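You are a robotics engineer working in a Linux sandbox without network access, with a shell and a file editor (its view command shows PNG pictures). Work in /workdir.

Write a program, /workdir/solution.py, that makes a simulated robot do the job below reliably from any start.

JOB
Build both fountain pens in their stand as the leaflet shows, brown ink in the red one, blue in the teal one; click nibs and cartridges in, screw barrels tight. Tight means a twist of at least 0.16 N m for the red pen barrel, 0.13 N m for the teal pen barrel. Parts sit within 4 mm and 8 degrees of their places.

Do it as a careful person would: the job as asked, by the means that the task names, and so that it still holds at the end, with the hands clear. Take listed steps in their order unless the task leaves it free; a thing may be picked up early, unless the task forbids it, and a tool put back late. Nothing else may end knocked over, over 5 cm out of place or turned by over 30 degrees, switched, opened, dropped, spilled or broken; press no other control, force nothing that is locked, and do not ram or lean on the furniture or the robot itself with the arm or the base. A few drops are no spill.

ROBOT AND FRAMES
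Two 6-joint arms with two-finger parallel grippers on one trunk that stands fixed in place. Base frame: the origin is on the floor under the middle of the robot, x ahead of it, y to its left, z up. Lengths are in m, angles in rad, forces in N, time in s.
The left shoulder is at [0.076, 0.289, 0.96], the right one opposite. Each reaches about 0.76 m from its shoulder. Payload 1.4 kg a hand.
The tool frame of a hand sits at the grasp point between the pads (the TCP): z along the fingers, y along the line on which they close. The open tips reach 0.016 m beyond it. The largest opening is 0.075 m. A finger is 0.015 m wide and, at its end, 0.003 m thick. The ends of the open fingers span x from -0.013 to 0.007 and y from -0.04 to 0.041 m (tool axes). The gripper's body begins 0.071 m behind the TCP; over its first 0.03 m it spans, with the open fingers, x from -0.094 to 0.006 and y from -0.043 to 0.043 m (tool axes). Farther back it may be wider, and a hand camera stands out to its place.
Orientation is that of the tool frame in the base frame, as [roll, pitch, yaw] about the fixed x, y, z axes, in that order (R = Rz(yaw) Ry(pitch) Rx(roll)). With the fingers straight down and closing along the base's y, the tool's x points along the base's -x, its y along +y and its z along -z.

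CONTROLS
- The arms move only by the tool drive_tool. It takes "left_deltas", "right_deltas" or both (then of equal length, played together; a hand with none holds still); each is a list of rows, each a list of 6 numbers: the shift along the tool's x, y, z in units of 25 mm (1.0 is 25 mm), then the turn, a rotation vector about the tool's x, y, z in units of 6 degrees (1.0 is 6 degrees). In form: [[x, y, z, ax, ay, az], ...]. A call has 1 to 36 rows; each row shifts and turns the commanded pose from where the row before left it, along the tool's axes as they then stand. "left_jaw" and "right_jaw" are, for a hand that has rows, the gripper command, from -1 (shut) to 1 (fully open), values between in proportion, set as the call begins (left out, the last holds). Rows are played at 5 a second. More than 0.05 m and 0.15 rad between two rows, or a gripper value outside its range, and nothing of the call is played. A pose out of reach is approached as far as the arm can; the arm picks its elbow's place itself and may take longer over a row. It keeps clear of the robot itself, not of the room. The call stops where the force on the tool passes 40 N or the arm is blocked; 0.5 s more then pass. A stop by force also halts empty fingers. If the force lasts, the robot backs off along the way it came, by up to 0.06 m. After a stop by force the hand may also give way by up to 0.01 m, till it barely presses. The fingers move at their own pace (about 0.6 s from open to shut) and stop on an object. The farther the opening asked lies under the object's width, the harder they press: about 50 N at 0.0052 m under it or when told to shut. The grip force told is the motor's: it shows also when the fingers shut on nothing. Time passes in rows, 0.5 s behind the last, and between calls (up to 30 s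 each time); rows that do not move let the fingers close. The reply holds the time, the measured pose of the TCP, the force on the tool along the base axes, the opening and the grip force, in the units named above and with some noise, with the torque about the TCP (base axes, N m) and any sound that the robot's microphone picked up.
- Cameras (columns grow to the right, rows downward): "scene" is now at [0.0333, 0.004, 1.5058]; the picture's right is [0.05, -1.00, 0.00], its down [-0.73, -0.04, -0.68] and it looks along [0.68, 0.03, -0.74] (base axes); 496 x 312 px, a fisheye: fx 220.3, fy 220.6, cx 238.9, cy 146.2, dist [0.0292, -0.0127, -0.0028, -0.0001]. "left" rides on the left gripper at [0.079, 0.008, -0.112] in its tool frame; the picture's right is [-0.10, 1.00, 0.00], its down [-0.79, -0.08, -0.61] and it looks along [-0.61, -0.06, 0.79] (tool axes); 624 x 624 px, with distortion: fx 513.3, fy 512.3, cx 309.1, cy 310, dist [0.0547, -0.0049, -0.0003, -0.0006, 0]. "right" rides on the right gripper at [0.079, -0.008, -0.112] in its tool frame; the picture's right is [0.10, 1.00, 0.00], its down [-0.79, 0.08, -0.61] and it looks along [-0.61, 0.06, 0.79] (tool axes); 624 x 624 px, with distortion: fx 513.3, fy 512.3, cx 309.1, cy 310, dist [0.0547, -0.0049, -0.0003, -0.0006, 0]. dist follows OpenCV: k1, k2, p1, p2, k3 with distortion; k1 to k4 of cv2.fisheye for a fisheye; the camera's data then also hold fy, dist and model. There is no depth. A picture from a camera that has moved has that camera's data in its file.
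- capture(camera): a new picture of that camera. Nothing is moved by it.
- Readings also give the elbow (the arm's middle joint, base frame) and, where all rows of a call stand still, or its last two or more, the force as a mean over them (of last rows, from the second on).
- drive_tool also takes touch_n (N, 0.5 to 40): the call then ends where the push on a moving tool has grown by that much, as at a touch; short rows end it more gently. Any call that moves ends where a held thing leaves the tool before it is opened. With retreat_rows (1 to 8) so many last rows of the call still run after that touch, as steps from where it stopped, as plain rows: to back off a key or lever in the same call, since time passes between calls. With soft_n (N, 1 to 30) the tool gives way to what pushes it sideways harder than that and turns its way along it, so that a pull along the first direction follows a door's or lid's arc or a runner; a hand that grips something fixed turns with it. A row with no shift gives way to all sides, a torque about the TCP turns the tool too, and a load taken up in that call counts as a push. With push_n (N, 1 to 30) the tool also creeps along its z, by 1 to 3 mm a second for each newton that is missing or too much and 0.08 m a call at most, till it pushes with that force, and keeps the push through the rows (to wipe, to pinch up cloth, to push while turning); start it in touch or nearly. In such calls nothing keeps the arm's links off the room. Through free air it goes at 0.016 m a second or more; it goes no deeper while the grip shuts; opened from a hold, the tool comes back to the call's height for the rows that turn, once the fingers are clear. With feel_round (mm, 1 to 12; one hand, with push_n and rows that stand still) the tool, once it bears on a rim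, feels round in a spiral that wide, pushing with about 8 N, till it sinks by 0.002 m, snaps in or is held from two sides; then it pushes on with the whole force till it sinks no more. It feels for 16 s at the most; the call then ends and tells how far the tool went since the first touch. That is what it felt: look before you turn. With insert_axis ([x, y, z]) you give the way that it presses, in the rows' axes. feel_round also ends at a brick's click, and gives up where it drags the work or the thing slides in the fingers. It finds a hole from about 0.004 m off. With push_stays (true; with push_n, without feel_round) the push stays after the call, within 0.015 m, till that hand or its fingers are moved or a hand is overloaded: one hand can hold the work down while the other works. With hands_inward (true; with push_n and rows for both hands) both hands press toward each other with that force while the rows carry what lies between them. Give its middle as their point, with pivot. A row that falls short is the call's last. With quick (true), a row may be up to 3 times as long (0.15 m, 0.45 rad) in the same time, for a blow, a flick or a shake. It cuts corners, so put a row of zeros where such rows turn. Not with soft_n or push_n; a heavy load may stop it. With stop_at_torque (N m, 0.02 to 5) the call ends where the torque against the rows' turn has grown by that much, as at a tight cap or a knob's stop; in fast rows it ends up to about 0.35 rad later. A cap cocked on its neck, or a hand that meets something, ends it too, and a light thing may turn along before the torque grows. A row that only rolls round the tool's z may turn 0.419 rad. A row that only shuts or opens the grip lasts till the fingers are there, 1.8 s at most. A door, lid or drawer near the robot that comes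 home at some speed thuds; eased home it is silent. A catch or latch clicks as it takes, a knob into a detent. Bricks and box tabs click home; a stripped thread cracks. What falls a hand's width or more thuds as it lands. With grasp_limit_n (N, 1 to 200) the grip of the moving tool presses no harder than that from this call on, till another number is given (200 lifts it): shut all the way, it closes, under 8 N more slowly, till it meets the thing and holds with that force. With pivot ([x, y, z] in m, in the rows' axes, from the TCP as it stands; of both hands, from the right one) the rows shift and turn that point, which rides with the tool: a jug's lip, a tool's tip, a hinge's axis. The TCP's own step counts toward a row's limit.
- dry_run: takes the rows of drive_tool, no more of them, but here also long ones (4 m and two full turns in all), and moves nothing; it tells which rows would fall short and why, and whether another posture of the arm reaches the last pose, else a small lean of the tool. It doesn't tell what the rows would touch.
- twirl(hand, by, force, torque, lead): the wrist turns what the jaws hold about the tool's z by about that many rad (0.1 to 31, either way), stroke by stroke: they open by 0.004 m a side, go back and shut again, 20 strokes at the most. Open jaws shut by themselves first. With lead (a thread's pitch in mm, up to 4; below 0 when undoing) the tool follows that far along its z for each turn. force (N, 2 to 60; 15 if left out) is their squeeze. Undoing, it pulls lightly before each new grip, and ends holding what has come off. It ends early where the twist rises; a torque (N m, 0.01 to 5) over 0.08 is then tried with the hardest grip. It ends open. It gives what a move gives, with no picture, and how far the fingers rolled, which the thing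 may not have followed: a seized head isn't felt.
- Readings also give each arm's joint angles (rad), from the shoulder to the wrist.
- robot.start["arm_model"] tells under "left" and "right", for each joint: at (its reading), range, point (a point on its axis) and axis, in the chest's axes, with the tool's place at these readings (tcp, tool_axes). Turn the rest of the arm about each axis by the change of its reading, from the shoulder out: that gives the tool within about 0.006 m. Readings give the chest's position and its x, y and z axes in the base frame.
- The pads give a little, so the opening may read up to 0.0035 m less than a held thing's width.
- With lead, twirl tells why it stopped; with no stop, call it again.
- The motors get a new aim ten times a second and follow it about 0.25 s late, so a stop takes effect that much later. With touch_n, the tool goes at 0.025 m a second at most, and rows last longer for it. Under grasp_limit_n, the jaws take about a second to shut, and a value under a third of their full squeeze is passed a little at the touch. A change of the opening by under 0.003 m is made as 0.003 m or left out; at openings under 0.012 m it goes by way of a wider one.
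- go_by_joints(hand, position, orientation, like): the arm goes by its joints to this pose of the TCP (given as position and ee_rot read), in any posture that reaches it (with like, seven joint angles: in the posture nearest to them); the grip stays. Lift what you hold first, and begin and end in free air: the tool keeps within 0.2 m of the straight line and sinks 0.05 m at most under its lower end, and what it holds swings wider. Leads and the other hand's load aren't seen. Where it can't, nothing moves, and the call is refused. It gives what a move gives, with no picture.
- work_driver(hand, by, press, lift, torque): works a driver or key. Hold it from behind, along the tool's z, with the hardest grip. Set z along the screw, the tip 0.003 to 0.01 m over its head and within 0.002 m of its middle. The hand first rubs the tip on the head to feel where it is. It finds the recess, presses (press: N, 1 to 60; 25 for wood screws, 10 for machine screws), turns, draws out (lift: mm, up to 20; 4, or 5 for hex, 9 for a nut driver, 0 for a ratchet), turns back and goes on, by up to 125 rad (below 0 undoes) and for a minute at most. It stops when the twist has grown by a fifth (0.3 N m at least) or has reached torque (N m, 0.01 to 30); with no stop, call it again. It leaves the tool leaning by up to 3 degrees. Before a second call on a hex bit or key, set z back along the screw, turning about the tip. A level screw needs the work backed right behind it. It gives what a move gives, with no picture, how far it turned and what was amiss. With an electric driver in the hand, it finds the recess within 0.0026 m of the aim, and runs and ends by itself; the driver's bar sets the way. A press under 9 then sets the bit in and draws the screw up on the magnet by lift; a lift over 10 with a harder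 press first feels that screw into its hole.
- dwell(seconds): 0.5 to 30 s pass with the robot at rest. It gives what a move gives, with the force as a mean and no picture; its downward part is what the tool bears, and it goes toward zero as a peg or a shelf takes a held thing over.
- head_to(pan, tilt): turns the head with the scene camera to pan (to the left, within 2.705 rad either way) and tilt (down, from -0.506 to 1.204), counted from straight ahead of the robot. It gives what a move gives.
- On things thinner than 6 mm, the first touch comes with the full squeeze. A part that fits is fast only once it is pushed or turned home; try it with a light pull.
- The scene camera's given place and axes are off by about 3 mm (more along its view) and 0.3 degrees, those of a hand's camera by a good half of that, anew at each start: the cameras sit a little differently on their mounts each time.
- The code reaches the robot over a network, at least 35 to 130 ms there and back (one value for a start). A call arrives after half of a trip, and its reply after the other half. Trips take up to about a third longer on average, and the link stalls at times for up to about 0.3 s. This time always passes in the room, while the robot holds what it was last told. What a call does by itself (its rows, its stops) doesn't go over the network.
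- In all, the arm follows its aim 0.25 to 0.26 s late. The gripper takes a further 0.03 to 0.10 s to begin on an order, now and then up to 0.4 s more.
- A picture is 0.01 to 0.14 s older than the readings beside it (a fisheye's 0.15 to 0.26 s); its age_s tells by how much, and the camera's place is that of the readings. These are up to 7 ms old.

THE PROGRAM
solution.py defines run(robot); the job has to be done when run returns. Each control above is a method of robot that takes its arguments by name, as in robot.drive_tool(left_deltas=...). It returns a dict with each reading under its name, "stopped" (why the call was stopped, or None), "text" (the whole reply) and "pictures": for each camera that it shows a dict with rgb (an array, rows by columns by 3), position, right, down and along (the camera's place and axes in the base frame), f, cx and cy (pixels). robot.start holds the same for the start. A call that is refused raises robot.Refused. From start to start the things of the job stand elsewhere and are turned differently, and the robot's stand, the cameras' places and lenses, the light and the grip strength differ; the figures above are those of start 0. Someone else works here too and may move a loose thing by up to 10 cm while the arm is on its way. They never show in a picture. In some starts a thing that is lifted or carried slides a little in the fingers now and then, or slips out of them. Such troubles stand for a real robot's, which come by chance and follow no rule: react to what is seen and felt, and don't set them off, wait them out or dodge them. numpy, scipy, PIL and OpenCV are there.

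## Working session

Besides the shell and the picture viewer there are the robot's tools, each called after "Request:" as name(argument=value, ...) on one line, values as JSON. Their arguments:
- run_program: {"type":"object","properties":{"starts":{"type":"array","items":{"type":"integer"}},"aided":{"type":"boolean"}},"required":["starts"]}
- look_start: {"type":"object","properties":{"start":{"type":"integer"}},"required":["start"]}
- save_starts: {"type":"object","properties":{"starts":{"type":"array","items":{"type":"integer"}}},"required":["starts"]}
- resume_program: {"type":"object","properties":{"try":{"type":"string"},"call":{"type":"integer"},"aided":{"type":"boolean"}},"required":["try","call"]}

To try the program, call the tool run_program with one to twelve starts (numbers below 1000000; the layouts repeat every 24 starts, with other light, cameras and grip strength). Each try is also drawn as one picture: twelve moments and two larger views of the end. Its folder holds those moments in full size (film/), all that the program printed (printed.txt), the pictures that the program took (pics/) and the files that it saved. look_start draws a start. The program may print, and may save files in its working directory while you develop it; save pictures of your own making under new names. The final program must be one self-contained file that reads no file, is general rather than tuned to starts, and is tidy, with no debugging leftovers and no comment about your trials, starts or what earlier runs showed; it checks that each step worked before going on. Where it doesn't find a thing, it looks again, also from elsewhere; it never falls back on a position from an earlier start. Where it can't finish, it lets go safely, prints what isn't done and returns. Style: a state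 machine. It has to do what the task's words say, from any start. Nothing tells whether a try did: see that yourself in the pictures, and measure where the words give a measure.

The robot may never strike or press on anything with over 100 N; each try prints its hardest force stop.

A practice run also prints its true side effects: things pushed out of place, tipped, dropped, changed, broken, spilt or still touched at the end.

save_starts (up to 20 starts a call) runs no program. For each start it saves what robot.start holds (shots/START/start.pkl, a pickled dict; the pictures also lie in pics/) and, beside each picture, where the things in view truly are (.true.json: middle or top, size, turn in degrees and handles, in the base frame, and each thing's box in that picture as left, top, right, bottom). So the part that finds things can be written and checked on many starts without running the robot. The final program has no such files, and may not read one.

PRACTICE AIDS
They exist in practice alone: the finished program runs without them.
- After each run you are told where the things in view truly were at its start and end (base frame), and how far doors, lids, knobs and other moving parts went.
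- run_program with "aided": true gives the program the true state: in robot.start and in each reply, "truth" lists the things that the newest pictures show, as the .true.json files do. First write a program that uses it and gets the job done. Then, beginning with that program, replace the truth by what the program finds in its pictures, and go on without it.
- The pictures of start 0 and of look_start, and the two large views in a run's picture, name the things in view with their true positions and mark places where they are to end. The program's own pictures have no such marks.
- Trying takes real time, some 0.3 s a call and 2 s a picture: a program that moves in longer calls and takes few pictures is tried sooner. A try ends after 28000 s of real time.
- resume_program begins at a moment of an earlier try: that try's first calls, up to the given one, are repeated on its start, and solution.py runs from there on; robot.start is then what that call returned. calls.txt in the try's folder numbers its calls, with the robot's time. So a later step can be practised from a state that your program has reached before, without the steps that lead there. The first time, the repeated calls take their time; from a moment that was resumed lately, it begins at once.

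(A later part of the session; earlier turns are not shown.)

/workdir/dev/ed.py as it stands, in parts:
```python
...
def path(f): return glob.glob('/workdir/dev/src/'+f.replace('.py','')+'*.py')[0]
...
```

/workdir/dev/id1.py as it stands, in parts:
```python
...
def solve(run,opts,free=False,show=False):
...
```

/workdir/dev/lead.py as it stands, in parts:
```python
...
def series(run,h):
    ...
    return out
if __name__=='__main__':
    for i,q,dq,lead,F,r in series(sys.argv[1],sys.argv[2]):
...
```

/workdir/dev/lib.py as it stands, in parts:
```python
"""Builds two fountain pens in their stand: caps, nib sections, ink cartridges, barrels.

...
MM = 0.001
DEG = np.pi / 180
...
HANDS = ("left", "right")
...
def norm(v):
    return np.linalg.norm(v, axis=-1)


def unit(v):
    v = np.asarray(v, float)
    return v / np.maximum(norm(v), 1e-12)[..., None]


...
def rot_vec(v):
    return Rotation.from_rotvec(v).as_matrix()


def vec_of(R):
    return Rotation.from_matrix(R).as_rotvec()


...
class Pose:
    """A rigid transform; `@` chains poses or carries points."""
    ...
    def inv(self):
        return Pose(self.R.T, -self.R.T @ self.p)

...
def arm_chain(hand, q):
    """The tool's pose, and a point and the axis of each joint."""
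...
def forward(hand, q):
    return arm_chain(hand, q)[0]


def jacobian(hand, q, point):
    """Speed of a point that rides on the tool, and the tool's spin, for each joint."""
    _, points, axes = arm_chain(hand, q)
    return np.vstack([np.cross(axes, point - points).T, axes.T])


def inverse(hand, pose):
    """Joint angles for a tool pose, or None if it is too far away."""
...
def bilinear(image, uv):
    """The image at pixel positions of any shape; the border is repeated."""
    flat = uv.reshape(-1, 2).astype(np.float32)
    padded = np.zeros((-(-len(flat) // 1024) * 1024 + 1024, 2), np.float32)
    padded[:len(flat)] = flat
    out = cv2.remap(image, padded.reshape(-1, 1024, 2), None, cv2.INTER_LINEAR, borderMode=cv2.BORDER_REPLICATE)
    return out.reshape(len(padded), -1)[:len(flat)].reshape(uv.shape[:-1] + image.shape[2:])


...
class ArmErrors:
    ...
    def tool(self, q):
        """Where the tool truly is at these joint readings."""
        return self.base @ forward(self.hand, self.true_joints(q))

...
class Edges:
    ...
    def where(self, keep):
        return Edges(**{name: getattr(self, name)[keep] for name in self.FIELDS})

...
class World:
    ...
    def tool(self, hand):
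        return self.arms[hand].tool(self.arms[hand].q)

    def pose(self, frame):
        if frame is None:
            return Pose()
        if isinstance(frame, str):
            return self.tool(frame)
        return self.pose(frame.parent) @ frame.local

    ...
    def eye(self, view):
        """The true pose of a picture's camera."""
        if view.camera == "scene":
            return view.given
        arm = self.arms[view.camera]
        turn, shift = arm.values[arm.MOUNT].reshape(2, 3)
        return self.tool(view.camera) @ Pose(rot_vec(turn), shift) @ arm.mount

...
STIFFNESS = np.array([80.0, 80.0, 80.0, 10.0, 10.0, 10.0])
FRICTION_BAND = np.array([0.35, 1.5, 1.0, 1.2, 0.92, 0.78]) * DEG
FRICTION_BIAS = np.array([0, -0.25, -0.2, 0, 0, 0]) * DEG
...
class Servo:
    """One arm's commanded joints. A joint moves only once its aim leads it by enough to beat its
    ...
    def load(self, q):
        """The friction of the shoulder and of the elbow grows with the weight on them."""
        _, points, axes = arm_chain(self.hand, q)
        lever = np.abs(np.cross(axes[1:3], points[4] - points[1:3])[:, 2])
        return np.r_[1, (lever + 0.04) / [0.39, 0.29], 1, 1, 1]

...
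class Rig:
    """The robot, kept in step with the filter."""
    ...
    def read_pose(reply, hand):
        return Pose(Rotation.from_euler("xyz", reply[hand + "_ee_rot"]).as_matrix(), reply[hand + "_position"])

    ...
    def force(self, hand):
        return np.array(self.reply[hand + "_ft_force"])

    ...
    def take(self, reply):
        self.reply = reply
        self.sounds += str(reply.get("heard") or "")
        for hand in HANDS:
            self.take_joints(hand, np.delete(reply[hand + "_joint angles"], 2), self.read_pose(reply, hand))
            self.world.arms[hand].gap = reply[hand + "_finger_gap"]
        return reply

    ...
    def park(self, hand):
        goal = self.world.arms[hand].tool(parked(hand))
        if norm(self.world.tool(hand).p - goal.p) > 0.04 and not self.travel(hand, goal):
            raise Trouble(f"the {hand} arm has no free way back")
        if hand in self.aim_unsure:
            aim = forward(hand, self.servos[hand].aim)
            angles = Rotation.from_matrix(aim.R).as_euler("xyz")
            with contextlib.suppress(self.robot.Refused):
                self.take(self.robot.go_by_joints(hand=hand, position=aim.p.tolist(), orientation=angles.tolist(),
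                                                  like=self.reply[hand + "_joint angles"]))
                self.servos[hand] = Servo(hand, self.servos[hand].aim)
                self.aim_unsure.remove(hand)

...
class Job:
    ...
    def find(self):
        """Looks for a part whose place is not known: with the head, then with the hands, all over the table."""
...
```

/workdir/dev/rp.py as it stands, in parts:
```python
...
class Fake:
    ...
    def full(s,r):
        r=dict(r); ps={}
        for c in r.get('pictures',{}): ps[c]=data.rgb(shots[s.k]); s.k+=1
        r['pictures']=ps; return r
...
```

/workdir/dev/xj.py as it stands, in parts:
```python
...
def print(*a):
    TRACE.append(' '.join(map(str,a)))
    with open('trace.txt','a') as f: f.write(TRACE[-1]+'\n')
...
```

```bash
cd /workdir/dev; cat log.py; cat xj.py
```

```text
class Log:
    def __init__(s,robot):
        s._r=robot; s.start=robot.start; s.Refused=robot.Refused; s.L=[('start',{},s._strip(robot.start))]
    def _strip(s,r):
        d=dict(r); d['pictures']={c:{k:v for k,v in p.items() if k!='rgb'} for c,p in r.get('pictures',{}).items()}; return d
    def __getattr__(s,n):
        f=getattr(s._r,n)
        def g(**k):
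            r=f(**k); s.L.append((n,k,s._strip(r))); return r
        return g
    def pics(s): return sum(len(l[2].get('pictures',{})) for l in s.L)-1
    def note(s,*a): s.L.append(('note',a,{}))
    def save(s): pickle.dump(s.L,open('log.pkl','wb'))
def run(robot):
    robot=Log(robot)
    try: main(robot)
    finally: robot.save()
import pickle,time,traceback
np.set_printoptions(precision=2,suppress=True,linewidth=170)
import builtins
TRACE=[]
def print(*a):
    TRACE.append(' '.join(map(str,a)))
    with open('trace.txt','a') as f: f.write(TRACE[-1]+'\n')
DONE=[]; LOOSE=[]; STOP=None
class Dev(Job):
    def __init__(s,robot):
        s.robot=robot; s.n=0; s.dump=[]; s.states={}; s.truth={}; s.shim=True; s.t0=time.process_time()
        Job.__init__(s,robot)
        for name in('survey','choose','find','pick','insert','check','press','hold','reach','let_go','lay','set_down','recover','finish'):
            def wrap_(f,name=name):
                def g():
                    if name!='choose': print('== %s %s  call %d t %.0f cpu %.0f'%(name,s.part.name if s.part else '',s.calls(),s.rig.reply['t'],time.process_time()-s.t0))
                    if STOP and STOP(s,name): raise KeyboardInterrupt
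                    r=f()
                    if name=='survey' and s.shim: s.apply_shim()
                    return r
                return g
            setattr(s,name,wrap_(getattr(s,name)))
    def calls(s): return len([1 for l in s.robot.L if l[0] not in('note','start')])
    def apply_shim(s):
        s.shim=False
        for p in s.bench.parts:
            if p.name in DONE: s.bench.put_in_base(p,0,.1*MM); p.done=p.clicked=p.tight=True
            if p.name in LOOSE: s.bench.put_in_base(p,p.kind.loose,3*MM)
        for t in s.world.things: print('   ',t.name,s.world.pose(t).p*1000,'%.0f'%(bearing(s.world.pose(t).R[:,2 if t.parent is None and isinstance(t,Part) else 0])/DEG))
    def pack(s):
        w=s.world; b=s.bench; names={id(t):t.name for t in w.things}
        for i,h in enumerate(b.holders):
            names[id(h)]='holder%d'%i
            for c in w.children(h):
                if c.name=='peg': names[id(c)]='peg%d'%i
        P=lambda p:(p.R,p.p)
        return dict(cov=w.cov.copy(),arms={h:(a.values.copy(),a.q,a.lash,a.gap,P(a.mount),a.mount_known) for h,a in w.arms.items()},
            things=[(names[id(t)],t.parent if t.parent is None or isinstance(t.parent,str) else names.get(id(t.parent),t.parent.name),P(t.local),t.pivot,t.slot) for t in w.things],
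            slots={p.name:p.slot for p in b.parts},scenery=[P(p) for _,p in w.scenery],part=s.part and s.part.name,call=s.calls(),
            parts={p.name:(p.done,p.clicked,p.troubles,p.holder and b.holders.index(p.holder)) for p in b.parts})
    def tr(s):
        for l in s.robot.L[-6:]:
            for t in l[2].get('truth',[]): s.truth[t['name']]=t
    def tell(s,*names):
        s.tr(); return ' '.join('%s'%(t and (t['centre'],t['yaw'],t['tilt']),) for n in names for t in[s.truth.get(n)])
    def look(s,h):
        w=s.world; T0=w.tool(h); s.states[s.n+1]=s.pack(); seen=Job.look(s,h); s.states[s.n+1]['pic']=s.robot.pics(); T1=w.tool(h); s.n+=1; v=s.view
        print('  look',s.n,h[0],'d',((T1.p-T0.p)/MM).round(1),' '.join('%s:%d'%(''.join(x[:3] for x in k.name.split()[:2]),100*k.share) for k in seen))
        im=np.clip(v.image[:,:,::-1],0,255).astype(np.uint8).copy(); e=w.edges(v,w.things)
        if len(e):
            sh,f=v.find_edges(e,2.0)
            for u,d,k in zip(e.uv,sh,f): cv2.circle(im,tuple(np.round(u*8).astype(int)),6,(0,255,0) if k and abs(d)<1.3 else (255,0,255),-1,cv2.LINE_AA,3)
        im=im[::-1,::-1].copy(); cv2.putText(im,'%d %s'%(s.n,h),(5,25),0,0.8,(0,255,255),2); cv2.imwrite('o%03d.jpg'%s.n,im)
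        s.dump.append((s.n,h,s.calls(),w.eye(v).R,w.eye(v).p,[(k.name,w.pose(k).R,w.pose(k).p,getattr(k,'share',0) if seen.get(k) else 0) for k in w.things],{a:(w.tool(a).R,w.tool(a).p,s.rig.gap(a)) for a in HANDS}))
        return seen
def main(robot):
    job=JOB(robot)
    try: job.run()
    except KeyboardInterrupt: print('stopped')
    except Exception: print(traceback.format_exc())
    finally: builtins.print(job.troubles,'troubles;',TRACE[-1][-300:]); pickle.dump(job.dump,open('dump.pkl','wb')); pickle.dump(job.states,open('states.pkl','wb'))
JOB=Dev
```

```bash
cd /workdir/dev; export OMP_NUM_THREADS=1; python lead.py 022_start10 right 244 345 | cut -c1-150
```

```text
246 q2 77 dq [ 59.2  39.3 -28.0 -33.6  23.8  40.0] lead [ 0.2  1.7 -1.6 -1.6  1.3  0.9] F [-7 -5 -2]  
247 q2 60 dq [ 34.4  23.1 -17.2 -19.4  14.3  23.2] lead [-0.3  1.6 -0.8 -1.8  0.8  0.6] F [ -4 -12   0]  
249 q2 51 dq [-1.9  8.1 -9.2  0.3 -1.7 -1.1] lead [-0.7  2.0 -1.7  1.4 -1.3 -1.1] F [ -6 -12   1]  
251 q2 50 dq [-0.4  0.0 -0.5  0.5 -0.7 -0.5] lead [-0.6  2.0 -1.2  0.9 -1.0 -0.8] F [ -6 -14   1]  
252 q2 41 dq [-1.5  6.5 -8.8  1.5 -0.9 -1.1] lead [-0.5  1.9 -1.2  1.3 -0.8 -0.6] F [ -6 -11   1]  
254 q2 42 dq [ 0.4  0.4  0.3  0.8  1.3  0.1] lead [ 0.1  1.6  1.1  0.6  0.8 -0.7] F [ 0  1  2]  
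255 q2 42 dq [-0.0 -0.8  0.7 -0.2 -1.1  0.4] lead [ 0.3 -1.9  0.4  0.7 -0.8  0.6] F [ 5 11 -1]  
256 q2 43 dq [ 0.7 -0.1  0.8 -1.7  0.7 -0.3] lead [ 0.1 -1.8 -0.4 -0.4  1.1 -0.9] F [ 7 14 -1]  
257 q2 43 dq [ 0.0 -0.0  0.1 -0.0  0.4 -0.1] lead [ 0.1 -1.7 -0.5 -0.4  0.7 -0.8] F [ 4  8  0]  
258 q2 39 dq [-0.4 -2.0 -4.4  6.6 -0.4 -0.1] lead [-0.2 -1.8 -2.3  1.9 -0.6 -0.7] F [ 0  0 -3]  
260 q2 46 dq [-19.4 -14.1   7.5  21.5 -34.4 -48.2] lead [-0.6 -1.9 -1.2  1.9 -1.4 -1.3] F [ 3  4 -2]  
261 q2 46 dq [-23.8  -3.8  -0.4  22.3 -42.5 -59.2] lead [-0.6 -1.4 -1.6  1.8 -1.0 -1.0] F [ 4  3 -2]  
262 q2 46 dq [ 0.5  8.1 -0.6 -7.3  0.1  0.5] lead [ 0.2  1.5 -1.3 -1.2  0.8  0.5] F [-11  -4   0]  
266 q2 54 dq [-1.6 -1.1  8.5 -7.6 -5.6 -1.6] lead [-0.7 -1.5 -0.9  0.0 -1.3 -1.1] F [ 9  2 -1]  
269 q2 54 dq [-1.3 -0.8  0.1 -0.1 -1.1 -0.3] lead [-0.4 -1.4 -1.9  0.1 -0.9 -0.8] F [ 7  2 -2]  
270 q2 54 dq [ 0.4 -0.0  0.0  0.0 -0.0 -0.2] lead [ 0.0 -1.4 -2.0  0.1 -0.9 -1.0] F [ 0  0 -4]  
271 q2 54 dq [ 0.0 -0.1  0.1 -0.2 -0.0 -0.4] lead [ 0.3 -1.3 -2.1  0.3 -0.9 -0.8] F [-1  0 -3]  
272 q2 54 dq [ 0.2 -0.0 -0.5  0.0 -0.0  0.7] lead [ 0.2 -1.3 -1.5  0.2 -0.9  0.5] F [-1  0 -3]  
273 q2 52 dq [ 0.0  0.7 -1.8  0.7 -0.0 -0.7] lead [ 0.3  2.0 -0.6  1.6  1.1 -0.7] F [-4 -1  1]  
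276 q2 53 dq [ 0.4  0.4  1.4  0.4  1.9  0.5] lead [ 0.3  1.8  0.3  1.1  1.5  0.8] F [ 3  0  4]  
277 q2 52 dq [ 0.3 -0.1 -0.8  0.5  0.5  0.4] lead [ 0.2  1.8 -0.8  0.7  1.0  0.5] F [-6 -2  0]  
278 q2 54 dq [-0.1  0.5  1.3 -2.2 -2.7 -0.1] lead [ 0.3  2.1  0.9 -1.1  1.7 -1.0] F [ 9 -2  8]  
280 q2 44 dq [ 2.2  2.7 -9.6  8.1  7.0  2.2] lead [ 0.3  2.8 -3.2  2.3  1.3  0.6] F [-12  -3   0]  
283 q2 47 dq [-2.7  0.7  2.4  1.4 -4.4 -4.3] lead [-0.4  2.1 -0.5  0.9 -1.2 -0.8] F [-7 -1  2]  
284 q2 52 dq [-0.0 -3.7  5.7 -6.8 -0.3  1.5] lead [-0.4 -2.2  0.6 -1.3 -1.0  0.8] F [11  3 -1]  
285 q2 53 dq [ 0.0 -0.4  0.9 -0.9  0.2  0.3] lead [-0.4 -2.0  0.2 -1.0  1.2  0.7] F [11  2 -1]  
288 q2 53 dq [-0.1 -0.2  0.2 -0.9  0.1  0.2] lead [-0.4 -1.8 -1.6 -0.1  1.0  0.5] F [ 7  1 -2]  
289 q2 55 dq [ 0.0 -0.9  1.8 -0.1 -0.1  0.1] lead [-0.4 -1.5 -0.8 -0.0 -1.2  0.4] F [ 3  1 -2]  
290 q2 55 dq [ 0.0  0.1 -0.6 -0.3 -0.4  0.0] lead [-0.4  1.9 -2.1  0.3 -0.9  0.3] F [-4 -1  0]  
291 q2 55 dq [-0.0  0.8  0.5 -2.0 -0.4 -0.2] lead [-0.5  2.5 -0.4 -0.2 -0.9 -1.2] F [-1  1  3]  
293 q2 44 dq [ -0.0   4.0 -10.6  10.0   0.2  -0.8] lead [-0.4  2.7 -2.9  2.0  1.1 -0.6] F [-14  -2  -1]  
296 q2 54 dq [-0.0 -4.3  9.2 -7.2  0.7  0.3] lead [-0.4 -2.1  0.4 -1.0  1.0  0.7] F [ 13   2   0]  
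297 q2 55 dq [ 0.3 -0.9  1.4 -0.9  0.5  1.4] lead [ 0.3 -1.5 -1.1 -0.1  1.2  0.6] F [12  1 -1]  
298 q2 55 dq [ 0.1 -0.1  0.1 -0.1 -0.5 -0.6] lead [ 0.2 -1.7 -1.2 -0.1 -1.1 -1.1] F [ 9  2 -2]  
299 q2 54 dq [ 0.1  0.4 -1.0  0.7  0.2 -0.5] lead [ 0.3  2.1 -1.9  1.5  1.3 -0.9] F [-12  -2   0]  
302 q2 54 dq [ 0.1 -0.0  0.0  0.2 -0.1  0.0] lead [ 0.2  2.4 -1.9  1.3 -1.1 -0.9] F [-10  -2   0]  
303 q2 54 dq [ 0.0  0.1 -0.0 -0.1 -0.4 -0.5] lead [ 0.2  2.5 -1.9  1.4 -0.8 -1.1] F [-8 -1  0]  
304 q2 54 dq [ 0.0  0.4 -0.2  0.1  0.1 -0.2] lead [ 0.2  2.3 -1.6  1.3  1.3 -0.9] F [-2  0  2]  
305 q2 55 dq [-0.4  0.5  1.3 -2.6 -2.7  1.1] lead [-0.1  2.2  1.2 -1.4  1.6  0.1] F [ 4 -1  7]  
307 q2 42 dq [  2.1   4.6 -12.7   9.9   7.1   1.9] lead [ 0.2  3.0 -3.6  2.7  0.9  0.3] F [-14  -3  -2]  
310 q2 55 dq [-1.9 -5.5 12.2 -7.7 -4.3 -2.5] lead [-0.5 -1.9 -0.3 -0.5 -0.9 -0.9] F [ 12   2   0]  
311 q2 54 dq [-0.3 -0.3 -0.6 -0.2 -0.0  0.7] lead [-0.5 -1.6 -1.9 -0.3 -0.9  0.6] F [ 0  0 -2]  
312 q2 53 dq [ 0.0  1.1 -0.7  0.9 -0.0 -0.4] lead [-0.6  2.1 -1.9  1.5 -0.8 -1.1] F [-12  -1   0]  
315 q2 52 dq [-0.4  0.8 -1.1  0.6 -0.7 -0.4] lead [-0.6  1.8 -1.1  0.9 -1.1 -0.7] F [-5 -1  1]  
316 q2 52 dq [ 0.0  0.1 -0.1  0.0  0.3  0.1] lead [-0.7  1.8 -1.0  0.9  1.2 -0.8] F [-2  0  1]  
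317 q2 53 dq [-0.4  0.3  1.3 -1.9 -3.2 -0.2] lead [-0.3  1.8  1.0 -1.4  1.7 -1.0] F [ 5  1  6]  
319 q2 43 dq [  2.4   3.0 -10.3   8.3   6.6   2.1] lead [ 0.0  2.6 -2.5  2.1  1.0  0.2] F [-13  -3   0]  
322 q2 45 dq [-1.5 -0.6  2.1  1.7 -2.8 -3.4] lead [-0.5 -1.9 -0.1  0.4 -1.0 -1.1] F [ 12   3   0]  
323 q2 53 dq [ 0.0 -3.8  7.7 -8.3 -0.0  2.1] lead [-0.6 -1.8 -0.2 -0.5 -1.0  0.2] F [ 11   2   1]  
324 q2 54 dq [-0.0  0.2  0.6 -0.9  0.3 -0.5] lead [-0.5  2.2 -2.1  0.1  1.0 -1.0] F [-3  0  2]  
327 q2 54 dq [-0.6 -0.1  0.3 -0.3 -1.0  0.1] lead [-0.5  2.3 -2.4  0.4 -1.2 -1.0] F [-7  1  1]  
328 q2 54 dq [-0.0  0.2  0.4  0.2 -0.3 -0.4] lead [-0.5  2.1 -0.1  0.2 -1.0 -0.6] F [-5  0  2]  
329 q2 55 dq [-0.0 -0.3  0.5  0.0 -0.8  0.0] lead [-0.5 -1.8 -0.6  0.1 -0.2 -0.6] F [ 8  1 -1]  
330 q2 55 dq [-0.0 -0.2 -0.1 -0.0  0.8 -0.0] lead [-0.5 -1.6 -1.9  0.1  1.1 -0.6] F [ 8  2 -2]  
331 q2 55 dq [ 0.4  0.3  0.4 -1.7  0.0  0.4] lead [-0.1  3.1 -0.3 -0.5  1.1  0.2] F [-4 -2  5]  
336 q2 55 dq [-0.0 -0.1 -0.0 -0.0 -0.4 -0.1] lead [-0.1  0.3 -0.9  0.1  0.2 -0.1] F [-4 -2  0]  
337 q2 50 dq [-0.3 -1.0 -4.8  5.7  0.1 -0.0] lead [-0.3 -1.4 -2.6  2.2  0.1 -1.1] F [ 1  1 -3]  
339 q2 93 dq [-36.9 -49.8  43.3  10.5  38.2  39.3] lead [-0.4 -1.4  1.0  0.7  1.3  1.3] F [ 5 -2  2]  
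340 q2 104 dq [ -8.3 -11.8  10.7   1.8   8.9   9.6] lead [-0.5 -0.9  0.6  1.0  1.1  0.9] F [ 5 -2  2]  
343 q2 67 dq [ 38.6  49.2 -37.2 -21.7 -38.2 -28.6] lead [ 0.1  2.1 -2.3 -0.8 -1.2 -1.0] F [-11   0  -2]  
344 q2 60 dq [ 6.8  8.8 -6.8 -3.8 -7.0 -5.1] lead [ 0.0  2.1 -2.2 -0.8 -1.0 -0.9] F [-11  -3   0]  
```

```bash
cd /workdir/dev; export OMP_NUM_THREADS=1; cat > t8.py <<'EOF'
from lead import *
run,h,a,b=sys.argv[1],sys.argv[2],int(sys.argv[3]),int(sys.argv[4])
for i,q,dq,lead,F,r in series(run,h):
    if a<=i<=b:
        J=jacobian(h,q,forward(h,q).p); tau=-J.T@np.r_[F,r[h+'_torque']]
        print(i,'%.0f'%(q[2]/DEG),'dq',dq[1:4]/DEG,'lead',lead/DEG,'tau/K',tau/STIFFNESS/DEG)
EOF
python t8.py 022_start10 right 258 330 | cut -c1-150
```

```text
258 39 dq [-2.0 -4.4  6.6] lead [-0.2 -1.8 -2.3  1.9 -0.6 -0.7] tau/K [-0.1 -1.3 -0.7 -1.5  0.6 -0.7]
260 46 dq [-14.1   7.5  21.5] lead [-0.6 -1.9 -1.2  1.9 -1.4 -1.3] tau/K [-0.2 -0.3  0.5  6.8  0.2 -0.4]
261 46 dq [-3.8 -0.4 22.3] lead [-0.6 -1.4 -1.6  1.8 -1.0 -1.0] tau/K [-0.1 -0.5  0.4  6.3 -0.6  1.1]
262 46 dq [ 8.1 -0.6 -7.3] lead [ 0.2  1.5 -1.3 -1.2  0.8  0.5] tau/K [ -0.7  -0.6  -1.8 -14.3   1.4  -2.6]
266 54 dq [-1.1  8.5 -7.6] lead [-0.7 -1.5 -0.9  0.0 -1.3 -1.1] tau/K [ 1.1  0.2  1.2  9.3 -2.8  1.2]
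269 54 dq [-0.8  0.1 -0.1] lead [-0.4 -1.4 -1.9  0.1 -0.9 -0.8] tau/K [ 0.7 -0.3  0.8  7.8 -3.0  1.2]
270 54 dq [-0.0  0.0  0.0] lead [ 0.0 -1.4 -2.0  0.1 -0.9 -1.0] tau/K [-0.0 -1.4 -0.8 -1.0 -2.5 -0.6]
271 54 dq [-0.1  0.1 -0.2] lead [ 0.3 -1.3 -2.1  0.3 -0.9 -0.8] tau/K [-0.1 -1.1 -0.8 -2.4 -1.7 -0.7]
272 54 dq [-0.0 -0.5  0.0] lead [ 0.2 -1.3 -1.5  0.2 -0.9  0.5] tau/K [-0.2 -1.1 -0.7 -1.5 -1.6 -0.0]
273 52 dq [ 0.7 -1.8  0.7] lead [ 0.3  2.0 -0.6  1.6  1.1 -0.7] tau/K [-0.4  0.2 -0.4 -4.0  2.2 -1.0]
276 53 dq [ 0.4  1.4  0.4] lead [ 0.3  1.8  0.3  1.1  1.5  0.8] tau/K [ 0.7  1.6  1.3  4.7  1.0  1.2]
277 52 dq [-0.1 -0.8  0.5] lead [ 0.2  1.8 -0.8  0.7  1.0  0.5] tau/K [-0.6 -0.2 -0.9 -6.7  1.5 -1.1]
278 54 dq [ 0.5  1.3 -2.2] lead [ 0.3  2.1  0.9 -1.1  1.7 -1.0] tau/K [ 2.3  3.3  2.8  9.4 -0.3  1.1]
280 44 dq [ 2.7 -9.6  8.1] lead [ 0.3  2.8 -3.2  2.3  1.3  0.6] tau/K [ -1.3  -0.8  -1.8 -13.9   2.6  -2.3]
283 47 dq [ 0.7  2.4  1.4] lead [-0.4  2.1 -0.5  0.9 -1.2 -0.8] tau/K [-0.9  0.1 -0.9 -8.4  1.9 -1.8]
284 52 dq [-3.7  5.7 -6.8] lead [-0.4 -2.2  0.6 -1.3 -1.0  0.8] tau/K [ 1.1  0.5  1.8 13.3 -2.7  2.7]
285 53 dq [-0.4  0.9 -0.9] lead [-0.4 -2.0  0.2 -1.0  1.2  0.7] tau/K [ 1.3  0.3  1.6 12.9 -2.8  2.9]
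288 53 dq [-0.2  0.2 -0.9] lead [-0.4 -1.8 -1.6 -0.1  1.0  0.5] tau/K [ 0.8 -0.3  0.7  7.7 -2.4  1.7]
289 55 dq [-0.9  1.8 -0.1] lead [-0.4 -1.5 -0.8 -0.0 -1.2  0.4] tau/K [ 0.4 -0.5  0.1  3.6 -2.7  0.8]
290 55 dq [ 0.1 -0.6 -0.3] lead [-0.4  1.9 -2.1  0.3 -0.9  0.3] tau/K [-0.6 -0.1 -0.7 -5.3  0.8 -1.2]
291 55 dq [ 0.8  0.5 -2.0] lead [-0.5  2.5 -0.4 -0.2 -0.9 -1.2] tau/K [-0.4  1.1  0.6 -0.3  2.2 -0.6]
293 44 dq [  4.0 -10.6  10.0] lead [-0.4  2.7 -2.9  2.0  1.1 -0.6] tau/K [ -1.9  -1.3  -2.4 -16.5   3.0  -3.4]
296 54 dq [-4.3  9.2 -7.2] lead [-0.4 -2.1  0.4 -1.0  1.0  0.7] tau/K [ 1.8  0.8  2.1 15.2 -3.2  3.2]
297 55 dq [-0.9  1.4 -0.9] lead [ 0.3 -1.5 -1.1 -0.1  1.2  0.6] tau/K [ 1.8  0.4  1.7 12.9 -3.5  2.7]
298 55 dq [-0.1  0.1 -0.1] lead [ 0.2 -1.7 -1.2 -0.1 -1.1 -1.1] tau/K [ 0.9 -0.2  1.0  9.6 -3.3  1.6]
299 54 dq [ 0.4 -1.0  0.7] lead [ 0.3  2.1 -1.9  1.5  1.3 -0.9] tau/K [ -1.4  -0.9  -2.2 -14.8   3.1  -3.2]
302 54 dq [-0.0  0.0  0.2] lead [ 0.2  2.4 -1.9  1.3 -1.1 -0.9] tau/K [ -1.1  -0.8  -1.9 -12.9   1.5  -2.9]
303 54 dq [ 0.1 -0.0 -0.1] lead [ 0.2  2.5 -1.9  1.4 -0.8 -1.1] tau/K [-1.2 -0.4 -1.2 -9.2  1.9 -2.3]
304 54 dq [ 0.4 -0.2  0.1] lead [ 0.2  2.3 -1.6  1.3  1.3 -0.9] tau/K [-0.3  0.5 -0.0 -2.7  2.4 -0.7]
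305 55 dq [ 0.5  1.3 -2.6] lead [-0.1  2.2  1.2 -1.4  1.6  0.1] tau/K [ 0.9  2.8  2.0  4.8  2.1  0.4]
307 42 dq [  4.6 -12.7   9.9] lead [ 0.2  3.0 -3.6  2.7  0.9  0.3] tau/K [ -1.6  -1.4  -2.4 -16.6   2.6  -2.6]
310 55 dq [-5.5 12.2 -7.7] lead [-0.5 -1.9 -0.3 -0.5 -0.9 -0.9] tau/K [ 1.5  0.6  2.0 13.9 -3.3  2.3]
311 54 dq [-0.3 -0.6 -0.2] lead [-0.5 -1.6 -1.9 -0.3 -0.9  0.6] tau/K [ 0.1 -0.7 -0.5 -1.3 -1.6 -0.2]
312 53 dq [ 1.1 -0.7  0.9] lead [-0.6  2.1 -1.9  1.5 -0.8 -1.1] tau/K [ -1.7  -0.9  -2.1 -14.2   3.0  -3.0]
315 52 dq [ 0.8 -1.1  0.6] lead [-0.6  1.8 -1.1  0.9 -1.1 -0.7] tau/K [-0.7 -0.1 -0.7 -5.7  1.3 -1.2]
316 52 dq [ 0.1 -0.1  0.0] lead [-0.7  1.8 -1.0  0.9  1.2 -0.8] tau/K [-0.4  0.2 -0.1 -1.8  1.8 -0.7]
317 53 dq [ 0.3  1.3 -1.9] lead [-0.3  1.8  1.0 -1.4  1.7 -1.0] tau/K [ 0.7  2.5  2.0  6.3  2.4  0.2]
319 43 dq [  3.0 -10.3   8.3] lead [ 0.0  2.6 -2.5  2.1  1.0  0.2] tau/K [ -1.4  -0.9  -2.1 -15.7   2.6  -2.5]
322 45 dq [-0.6  2.1  1.7] lead [-0.5 -1.9 -0.1  0.4 -1.0 -1.1] tau/K [ 1.4  0.9  2.0 15.3 -2.1  2.9]
323 53 dq [-3.8  7.7 -8.3] lead [-0.6 -1.8 -0.2 -0.5 -1.0  0.2] tau/K [ 1.4  0.9  2.0 13.2 -2.9  2.8]
324 54 dq [ 0.2  0.6 -0.9] lead [-0.5  2.2 -2.1  0.1  1.0 -1.0] tau/K [-0.4  0.4 -0.2 -3.9  2.5 -1.6]
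327 54 dq [-0.1  0.3 -0.3] lead [-0.5  2.3 -2.4  0.4 -1.2 -1.0] tau/K [-1.4 -0.2 -1.0 -8.3  2.8 -2.3]
328 54 dq [ 0.2  0.4  0.2] lead [-0.5  2.1 -0.1  0.2 -1.0 -0.6] tau/K [-0.9  0.3 -0.4 -5.2  2.3 -1.4]
329 55 dq [-0.3  0.5  0.0] lead [-0.5 -1.8 -0.6  0.1 -0.2 -0.6] tau/K [ 1.3  0.2  1.2  9.1 -2.9  1.6]
330 55 dq [-0.2 -0.1 -0.0] lead [-0.5 -1.6 -1.9  0.1  1.1 -0.6] tau/K [ 0.8 -0.3  0.8  8.3 -2.2  1.5]
```

```bash
cd /workdir/dev; export OMP_NUM_THREADS=1; cat > sv0.py <<'EOF'
"""cache of moves: per run/hand list of (call, q_before, q_after, [aims], F, gap, kind)"""
import sys,data,pickle,numpy as np
from lib import *
def moves(run,h):
    L,_=data.load(run); L=[l for l in L if l[0]!='note']; out=[]
    def rq(r):
        q=np.delete(r[h+'_joint angles'],2); pose=Rig.read_pose(r,h); tool=forward(h,q); weight=np.array([6,6,6,1,1,1]); J=jacobian(h,q,tool.p)*weight[:,None]
        return q+np.linalg.solve(J.T@J+.1*np.eye(6),J.T@(np.r_[pose.p-tool.p,vec_of(pose.R@tool.R.T)]*weight))
    q=rq(L[0][2]); aim=forward(h,q)
    for i,(n,k,r) in enumerate(L):
        aims=[]
        if n=='go_by_joints' and k['hand']==h: aim=Pose(Rotation.from_euler('xyz',k['orientation']).as_matrix(),k['position']); aims=[inverse(h,aim)]
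        elif n=='drive_tool' and h+'_deltas' in k:
            for row in k[h+'_deltas']: aim=aim@Pose(rot_vec(np.array(row[3:])*6*DEG),np.array(row[:3])*.025); aims.append(inverse(h,aim))
        else:
            if h+'_position' in r: q=rq(r)
            continue
        q2=rq(r)
        out.append(dict(i=i,q0=q,q1=q2,aims=aims,F=np.array(r[h+'_ft_force']),T=np.array(r[h+'_torque']),gap=r[h+'_finger_gap'],n=n,stopped=r.get('stopped'),t=r['t'],text=r['text'][:r['text'].find('t:')])); q=q2
        if r.get('stopped'): aim=forward(h,q)
    return out
if __name__=='__main__':
    import glob,os
    D={}
    for d in sorted(glob.glob('../runs/02[12]_start*')):
        run=os.path.basename(d)
        if os.path.isdir(d):
            for h in HANDS: D[run,h]=moves(run,h)
    pickle.dump(D,open('moves.pkl','wb')); print({k:len(v) for k,v in D.items()})
    import collections,re
    print(collections.Counter(re.sub(r'[\d.]+','#',m['text'])[:150] for v in D.values() for m in v).most_common(12))
EOF
python sv0.py
```

```text
{('021_start0', 'left'): 219, ('021_start0', 'right'): 160, ('021_start14', 'left'): 251, ('021_start14', 'right'): 131, ('021_start2', 'left'): 181, ('021_start2', 'right'): 305, ('021_start21', 'left'): 209, ('021_start21', 'right'): 167, ('022_start0', 'left'): 160, ('022_start0', 'right'): 163, ('022_start10', 'left'): 193, ('022_start10', 'right'): 269, ('022_start17', 'left'): 349, ('022_start17', 'right'): 37, ('022_start5', 'left'): 202, ('022_start5', 'right'): 391}
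[('', 3387)]
```

```bash
cd /workdir/dev; export OMP_NUM_THREADS=1; cat > sv1.py <<'EOF'
import pickle,numpy as np,sys
from lib import *
np.set_printoptions(precision=2,suppress=True,linewidth=170)
D=pickle.load(open('moves.pkl','rb'))
def load(h,q):
    _,points,axes=arm_chain(h,q); lever=np.abs(np.cross(axes[1:3],points[4]-points[1:3])[:,2])
    return np.r_[1,(lever+.04)/[.39,.29],1,1,1]
def play(q,aims,lo,hi):
    way=np.zeros(6)
    for a,l,u in zip(aims,lo,hi):
        n=np.clip(q,a-u,a-l); way=np.where(np.abs(n-q)>1e-6,np.sign(n-q),way); q=n
    return q,way
class Old:
    def __init__(s,h): s.h=h; s.s=Servo(h,np.zeros(6))
    def band(s,q): L=load(s.h,q); return L*s.s.back,L*s.s.forth
    def learn(s,m,way): s.s.aim=m['aims'][-1]; s.s.learn(m['q0'],m['q1'],way)
    def resync(s): s.s=Servo(s.h,np.zeros(6))
class KF:
    def __init__(s,h,qb=.03,qw=.02,qr=.1,wr=.2,sc=(.08,.15,.2,.3,.15,.2),qq=.01,gate=3,ql=.02):
        s.h=h; s.x=np.r_[FRICTION_BIAS,FRICTION_BAND,0,0,0]; s.P=np.diag(np.r_[np.full(6,.3*DEG),.25*FRICTION_BAND,np.full(3,.5*MM)])**2
        s.qb,s.qw,s.qr,s.wr,s.sc,s.qq,s.gate,s.ql=qb,qw,qr,wr,np.array(sc)*DEG,qq,gate,ql
    def G(s,q):
        J=jacobian(s.h,q,forward(s.h,q).p); return np.linalg.inv(J)[:,:3]
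    def radial(s,q):
        _,p,_=arm_chain(s.h,q); return unit(p[3]-p[1])
    def H(s,q,way): L=load(s.h,q); return np.c_[np.diag(L),np.diag(L*way),s.G(q)]
    def band(s,q): return s.H(q,-np.ones(6))@s.x,s.H(q,np.ones(6))@s.x
    def resync(s): s.x[12:]=0; s.P[12:]=0; s.P[:,12:]=0; s.P[12:,12:]=np.eye(3)*(.5*MM)**2
    def learn(s,m,way):
        q=m['q1']; d=np.abs(q-m['q0']); r=s.radial(q)
        s.P[:6,:6]+=np.diag((s.qb*DEG)**2+(s.qq*d)**2); s.P[6:12,6:12]+=np.eye(6)*(s.qw*DEG)**2
        s.P[12:,12:]+=(s.qr*MM)**2*np.outer(r,r)+(s.ql*MM)**2*np.eye(3)
        k=(d>.04*DEG)&(way!=0)
        if not k.any(): return
        H=s.H(q,way)[k]; g=(s.G(q)@r)[k]*s.wr*MM; R=np.diag(s.sc[k]**2)+np.outer(g,g)
        y=(m['aims'][-1]-q)[k]-H@s.x; S=H@s.P@H.T+R; z=y@np.linalg.solve(S,y)/k.sum()
        if z>s.gate: S=H@s.P@H.T+R*z/s.gate
        K=s.P@H.T@np.linalg.inv(S); s.x=s.x+K@y; s.P=s.P-K@H@s.P
def evaluate(make,keys=None,verbose=False):
    E=[]
    for (run,h),M in D.items():
        if keys and (run,h) not in keys: continue
        s=make(h)
        for m in M:
            if m['n']=='go_by_joints': s.resync(); continue
            if m['stopped'] or any(a is None for a in m['aims']): continue
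            B=[s.band(a) for a in m['aims'][-4:]]; B=[B[0]]*(len(m['aims'])-len(B))+B
            p,way=play(m['q0'],m['aims'],*zip(*B))
            if np.abs(m['aims'][-1]-m['aims'][0]).max()<1e-6 and np.abs(m['q1']-m['q0']).max()<1.2*DEG and len(m['aims'])>1: continue
            e=forward(h,m['q1']).p-forward(h,p).p
            contact=np.abs(m['q1']-p).max()>2.2*DEG or m['F'][2]>5.5
            if contact: continue
            E.append((norm(e)/MM,m['q1'][2]/DEG,np.abs(m['q1']-m['q0']).max()/DEG,*(e/MM),*((m['q1']-p)/DEG),m['i']))
            if verbose: print(m['i'],'%.0f'%E[-1][1],(m['q1']-m['q0'])/DEG,way,(m['q1']-p)/DEG,e/MM,getattr(s,'x',np.zeros(15))[12:]/MM)
            s.learn(m,way)
    return np.array(E)
def show(name,E):
    out=name
    for lo,hi in((0,60),(60,80),(80,200)):
        for small in(1,0):
            k=(E[:,1]>lo)&(E[:,1]<=hi)&((E[:,2]<3)==small); out+=' | %d %.2f %.2f'%(k.sum(),*np.percentile(E[k,0],[50,85]))
    print(out,flush=True)
if __name__=='__main__':
    show('old',evaluate(Old))
    show('kf ',evaluate(KF))
    show('kf0',evaluate(lambda h:KF(h,qr=0,wr=0)))
    show('kf1',evaluate(lambda h:KF(h,qr=.3,wr=.4)))
EOF
time python sv1.py
```

```text
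old | 207 2.38 6.23 | 237 2.99 6.31 | 226 1.85 3.75 | 289 2.58 4.65 | 385 1.46 3.06 | 1018 2.11 3.95
kf  | 207 2.33 5.80 | 239 2.35 4.32 | 226 1.79 3.91 | 288 2.42 4.57 | 386 1.51 2.72 | 1021 1.88 3.36
kf0 | 206 2.41 5.82 | 239 2.46 4.56 | 226 1.78 3.91 | 288 2.45 4.59 | 386 1.55 2.83 | 1021 1.87 3.42
kf1 | 207 2.33 5.70 | 239 2.29 4.32 | 226 1.74 3.72 | 288 2.37 4.52 | 385 1.47 2.69 | 1021 1.83 3.35
real	0m19.937s
user	0m19.714s
sys	0m0.069s
```

```bash
cd /workdir/dev; for r in ../runs/02[12]_start*/; do echo "-- $(basename $r)"; grep -v "look" $r/trace.txt | awk '/^== /{s=($0~/ink/ && $0!~/pick/)} s' | grep -E "lowered|press|check|ink" | cut -c1-70 | sed 's/ink cartridge//; s/  */ /g; s/ t [0-9]* cpu.*//' | grep -v "^press [0-9]* .*\] $" | head -24 | tr '\n' ';'; echo; done; cat src/b2_parts.py | sed -n 1,71p; cat src/f2_kinds.py
```

```text
-- 021_start0

-- 021_start14

-- 021_start2

-- 021_start21

-- 022_start0

-- 022_start10

-- 022_start17

-- 022_start5

def cap_shape(colour):
    return Lathe([(0, 0, colour), (7, 0, colour), (8, 1, colour), (8, 53, colour), (8, 60, GOLD),
                  (7.2, 60, GOLD), (5.9, 58.5, GOLD), (5.9, 15, BLACK), (0, 15, BLACK)])


def nib_shape(colour):
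    return Lathe([(0, 0, HIDDEN), (3, 6, HIDDEN), (3.6, 21, HIDDEN), (4.8, 21, BLACK), (5.6, 39, BLACK),
                  (7.8, 39, colour), (7.8, 51.5, colour), (5.3, 51.5, colour), (5.3, 62, GOLD), (4, 62, GOLD),
                  (4, 50, BROWN), (0, 50, BROWN)])


def cartridge_shape(colour):
    return Lathe([(0, 0, colour), (2, 0, colour), (2.3, 3.2, colour), (3.5, 4.2, colour), (3.5, 37.5, colour),
                  (3, 38, colour), (0, 38, colour)])


def barrel_shape(colour):
    return Lathe([(0, 40, BLACK), (6, 40, BLACK), (6, 0, BLACK), (8, 0, colour), (8, 40, colour),
                  (6.7, 68, colour), (6.3, 70.5, GOLD), (4.5, 74, GOLD), (0, 74, GOLD)])


SOCKET_X = {RED: 45 * MM, TEAL: -45 * MM}
STAND = Block((160, 75, 32), GREY, [(45, 16, RED), (45, 8.4, BLACK), (-45, 16, TEAL), (-45, 8.4, BLACK)])
HOLDER = Block((190, 60, 46), WOOD, [])
PEG = Lathe([(0, 0, HIDDEN), (5, 0, HIDDEN), (5, 20, HIDDEN), (0, 20, HIDDEN)])
LEAFLET = Convex([(x * MM, y * MM, z * MM) for y in (-210, 210)
                  for x, z in ((-97, 0), (-97, 4), (54, 265), (97, 0))])


def mirrored(corners, sign):
    return np.array(corners, float) * [MM, sign * MM, MM]


# A finger's pieces lie on the +y side of its pad; the other finger is their mirror image.
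FINGER_PIECES = (
    [(7, 0, 16), (7, 2.8, 16), (-5, 0, 16), (-5, 2.8, 16),
     (7.5, 0, -13), (7.5, 8, -13), (-29, 0, -13), (-29, 8, -13)],
    [(7.5, 0, -13), (7.5, 8, -13), (-29, 0, -13), (-29, 8, -13),
     (8, 3, -42), (8, 20, -42), (-61, 3, -42), (-61, 20, -42)],
    [(8, 3, -42), (8, 20, -42), (-61, 3, -42), (-61, 20, -42), (-94, 4, -53), (-94, 24, -53),
     (8, 4, -68), (8, 28, -68), (-94, 4, -68), (-94, 24, -68)],
)
FINGER_OUTLINE = np.array([(-21.4, 0, -5), (-4.8, 0, 15.2), (6.5, 2.1, 17), (6.5, 7.9, -12.6), (6.5, 16, -32)]) * MM
FINGERS = {sign: [Convex(mirrored(piece, sign)) for piece in FINGER_PIECES] for sign in (1, -1)}
PALM = [Convex(box_corners((-94, 9), (-44, 44), (-88, -62)) * MM),
        Convex(box_corners((-92, -15), (-30, 30), (-200, -88)) * MM)]
CAMERA_BODY = [Convex(Pose(rot_y(-38 * DEG), (87, 0, -122)) @ box_corners((-13, 13), (-21, 21), (-13, 13)) * MM),
               Convex(box_corners((-15, 75), (-14, 14), (-128, -114)) * MM)]


def hand_solids(tool, gap, with_camera=True):
    solids = [(piece, tool @ Pose(p=(0, sign * gap / 2, 0))) for sign in (1, -1) for piece in FINGERS[sign]]
    return solids + [(piece, tool) for piece in PALM + (CAMERA_BODY if with_camera else [])]


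def cast_all(solids, eye, rays):
    """Distance, colour and index of the first solid that each ray meets."""
    depth = np.full(len(rays), np.inf)
    colour = np.full(len(rays), UNKNOWN)
    index = np.full(len(rays), -1)
    for i, (shape, pose) in enumerate(solids):
        centre = pose @ shape.centre - eye
        near = np.flatnonzero(centre @ centre - (rays @ centre) ** 2 < shape.bound ** 2)
        if len(near):
            t, c = shape.cast(pose.inv() @ eye, rays[near] @ pose.R)
            first = t < depth[near]
            near = near[first]
            depth[near], colour[near], index[near] = t[first], c[first], i
    return depth, colour, index


# ---------------------------------------------------------------------------------------------
# The parts
# ---------------------------------------------------------------------------------------------


class Kind:
    """A kind of part. Heights are in mm: `seat` on its base; over that, `entry` where it first meets the
    base, `lowered` where the fingers let it go, and `loose` where it then rests. On the part itself, the
    fingertips come down to `reach`, or take it at `waist` if it lies. `slot` is its place in a holder."""

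    def __init__(self, name, shape, slot=None, **heights):
        self.name, self.shape = name, shape
        self.slot = slot and Pose(p=np.array(slot) * MM)
        self.seat, self.entry, self.lowered, self.loose, self.reach, self.waist = (
            heights[key] * MM for key in ("seat", "entry", "lowered", "loose", "reach", "waist"))


CAP = Kind("cap", cap_shape, (25, 0, 24), seat=8, entry=24, lowered=3, loose=0, reach=33, waist=49)
NIB = Kind("nib section", nib_shape, seat=21, entry=39, lowered=9, loose=1.3, reach=43, waist=46)
INK = Kind("cartridge", cartridge_shape, (-25, 0, 34), seat=51, entry=11, lowered=2, loose=5, reach=18, waist=29)
BARREL = Kind("barrel", barrel_shape, (75, 0, 46), seat=51, entry=38, lowered=4, loose=3, reach=24, waist=34)
COLOUR_NAMES = {RED: "red", TEAL: "teal", BROWN: "brown", BLUE: "blue"}
INK_FOR = {RED: BROWN, TEAL: BLUE}


class Part(Thing):
    def __init__(self, kind, colour, base):
        super().__init__(f"{COLOUR_NAMES[colour]} {kind.name}", kind.shape(colour), colour)
        self.kind, self.base = kind, base
        self.seat = Pose(p=(SOCKET_X[colour] if kind is CAP else 0, 0, kind.seat))
        self.cap = self if kind is CAP else base.cap
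        self.holder = None
        self.clicked = self.tight = self.done = False
        self.troubles = 0

    @property
    def held(self):
        return self.parent in HANDS

    def place(self, world, rise=0.0):
        """Its pose in the room once it is in, or this far above that."""
        return world.pose(self.base) @ self.seat.shifted(rise * UP)

    def offset(self, world):
        """Where its foot is against where it belongs."""
        return self.place(world).inv() @ world.pose(self).p

    def has_entered(self, world):
        offset = self.offset(world)
        return offset[2] < self.kind.entry - 2.2 * MM and norm(offset[:2]) < 5 * MM
```

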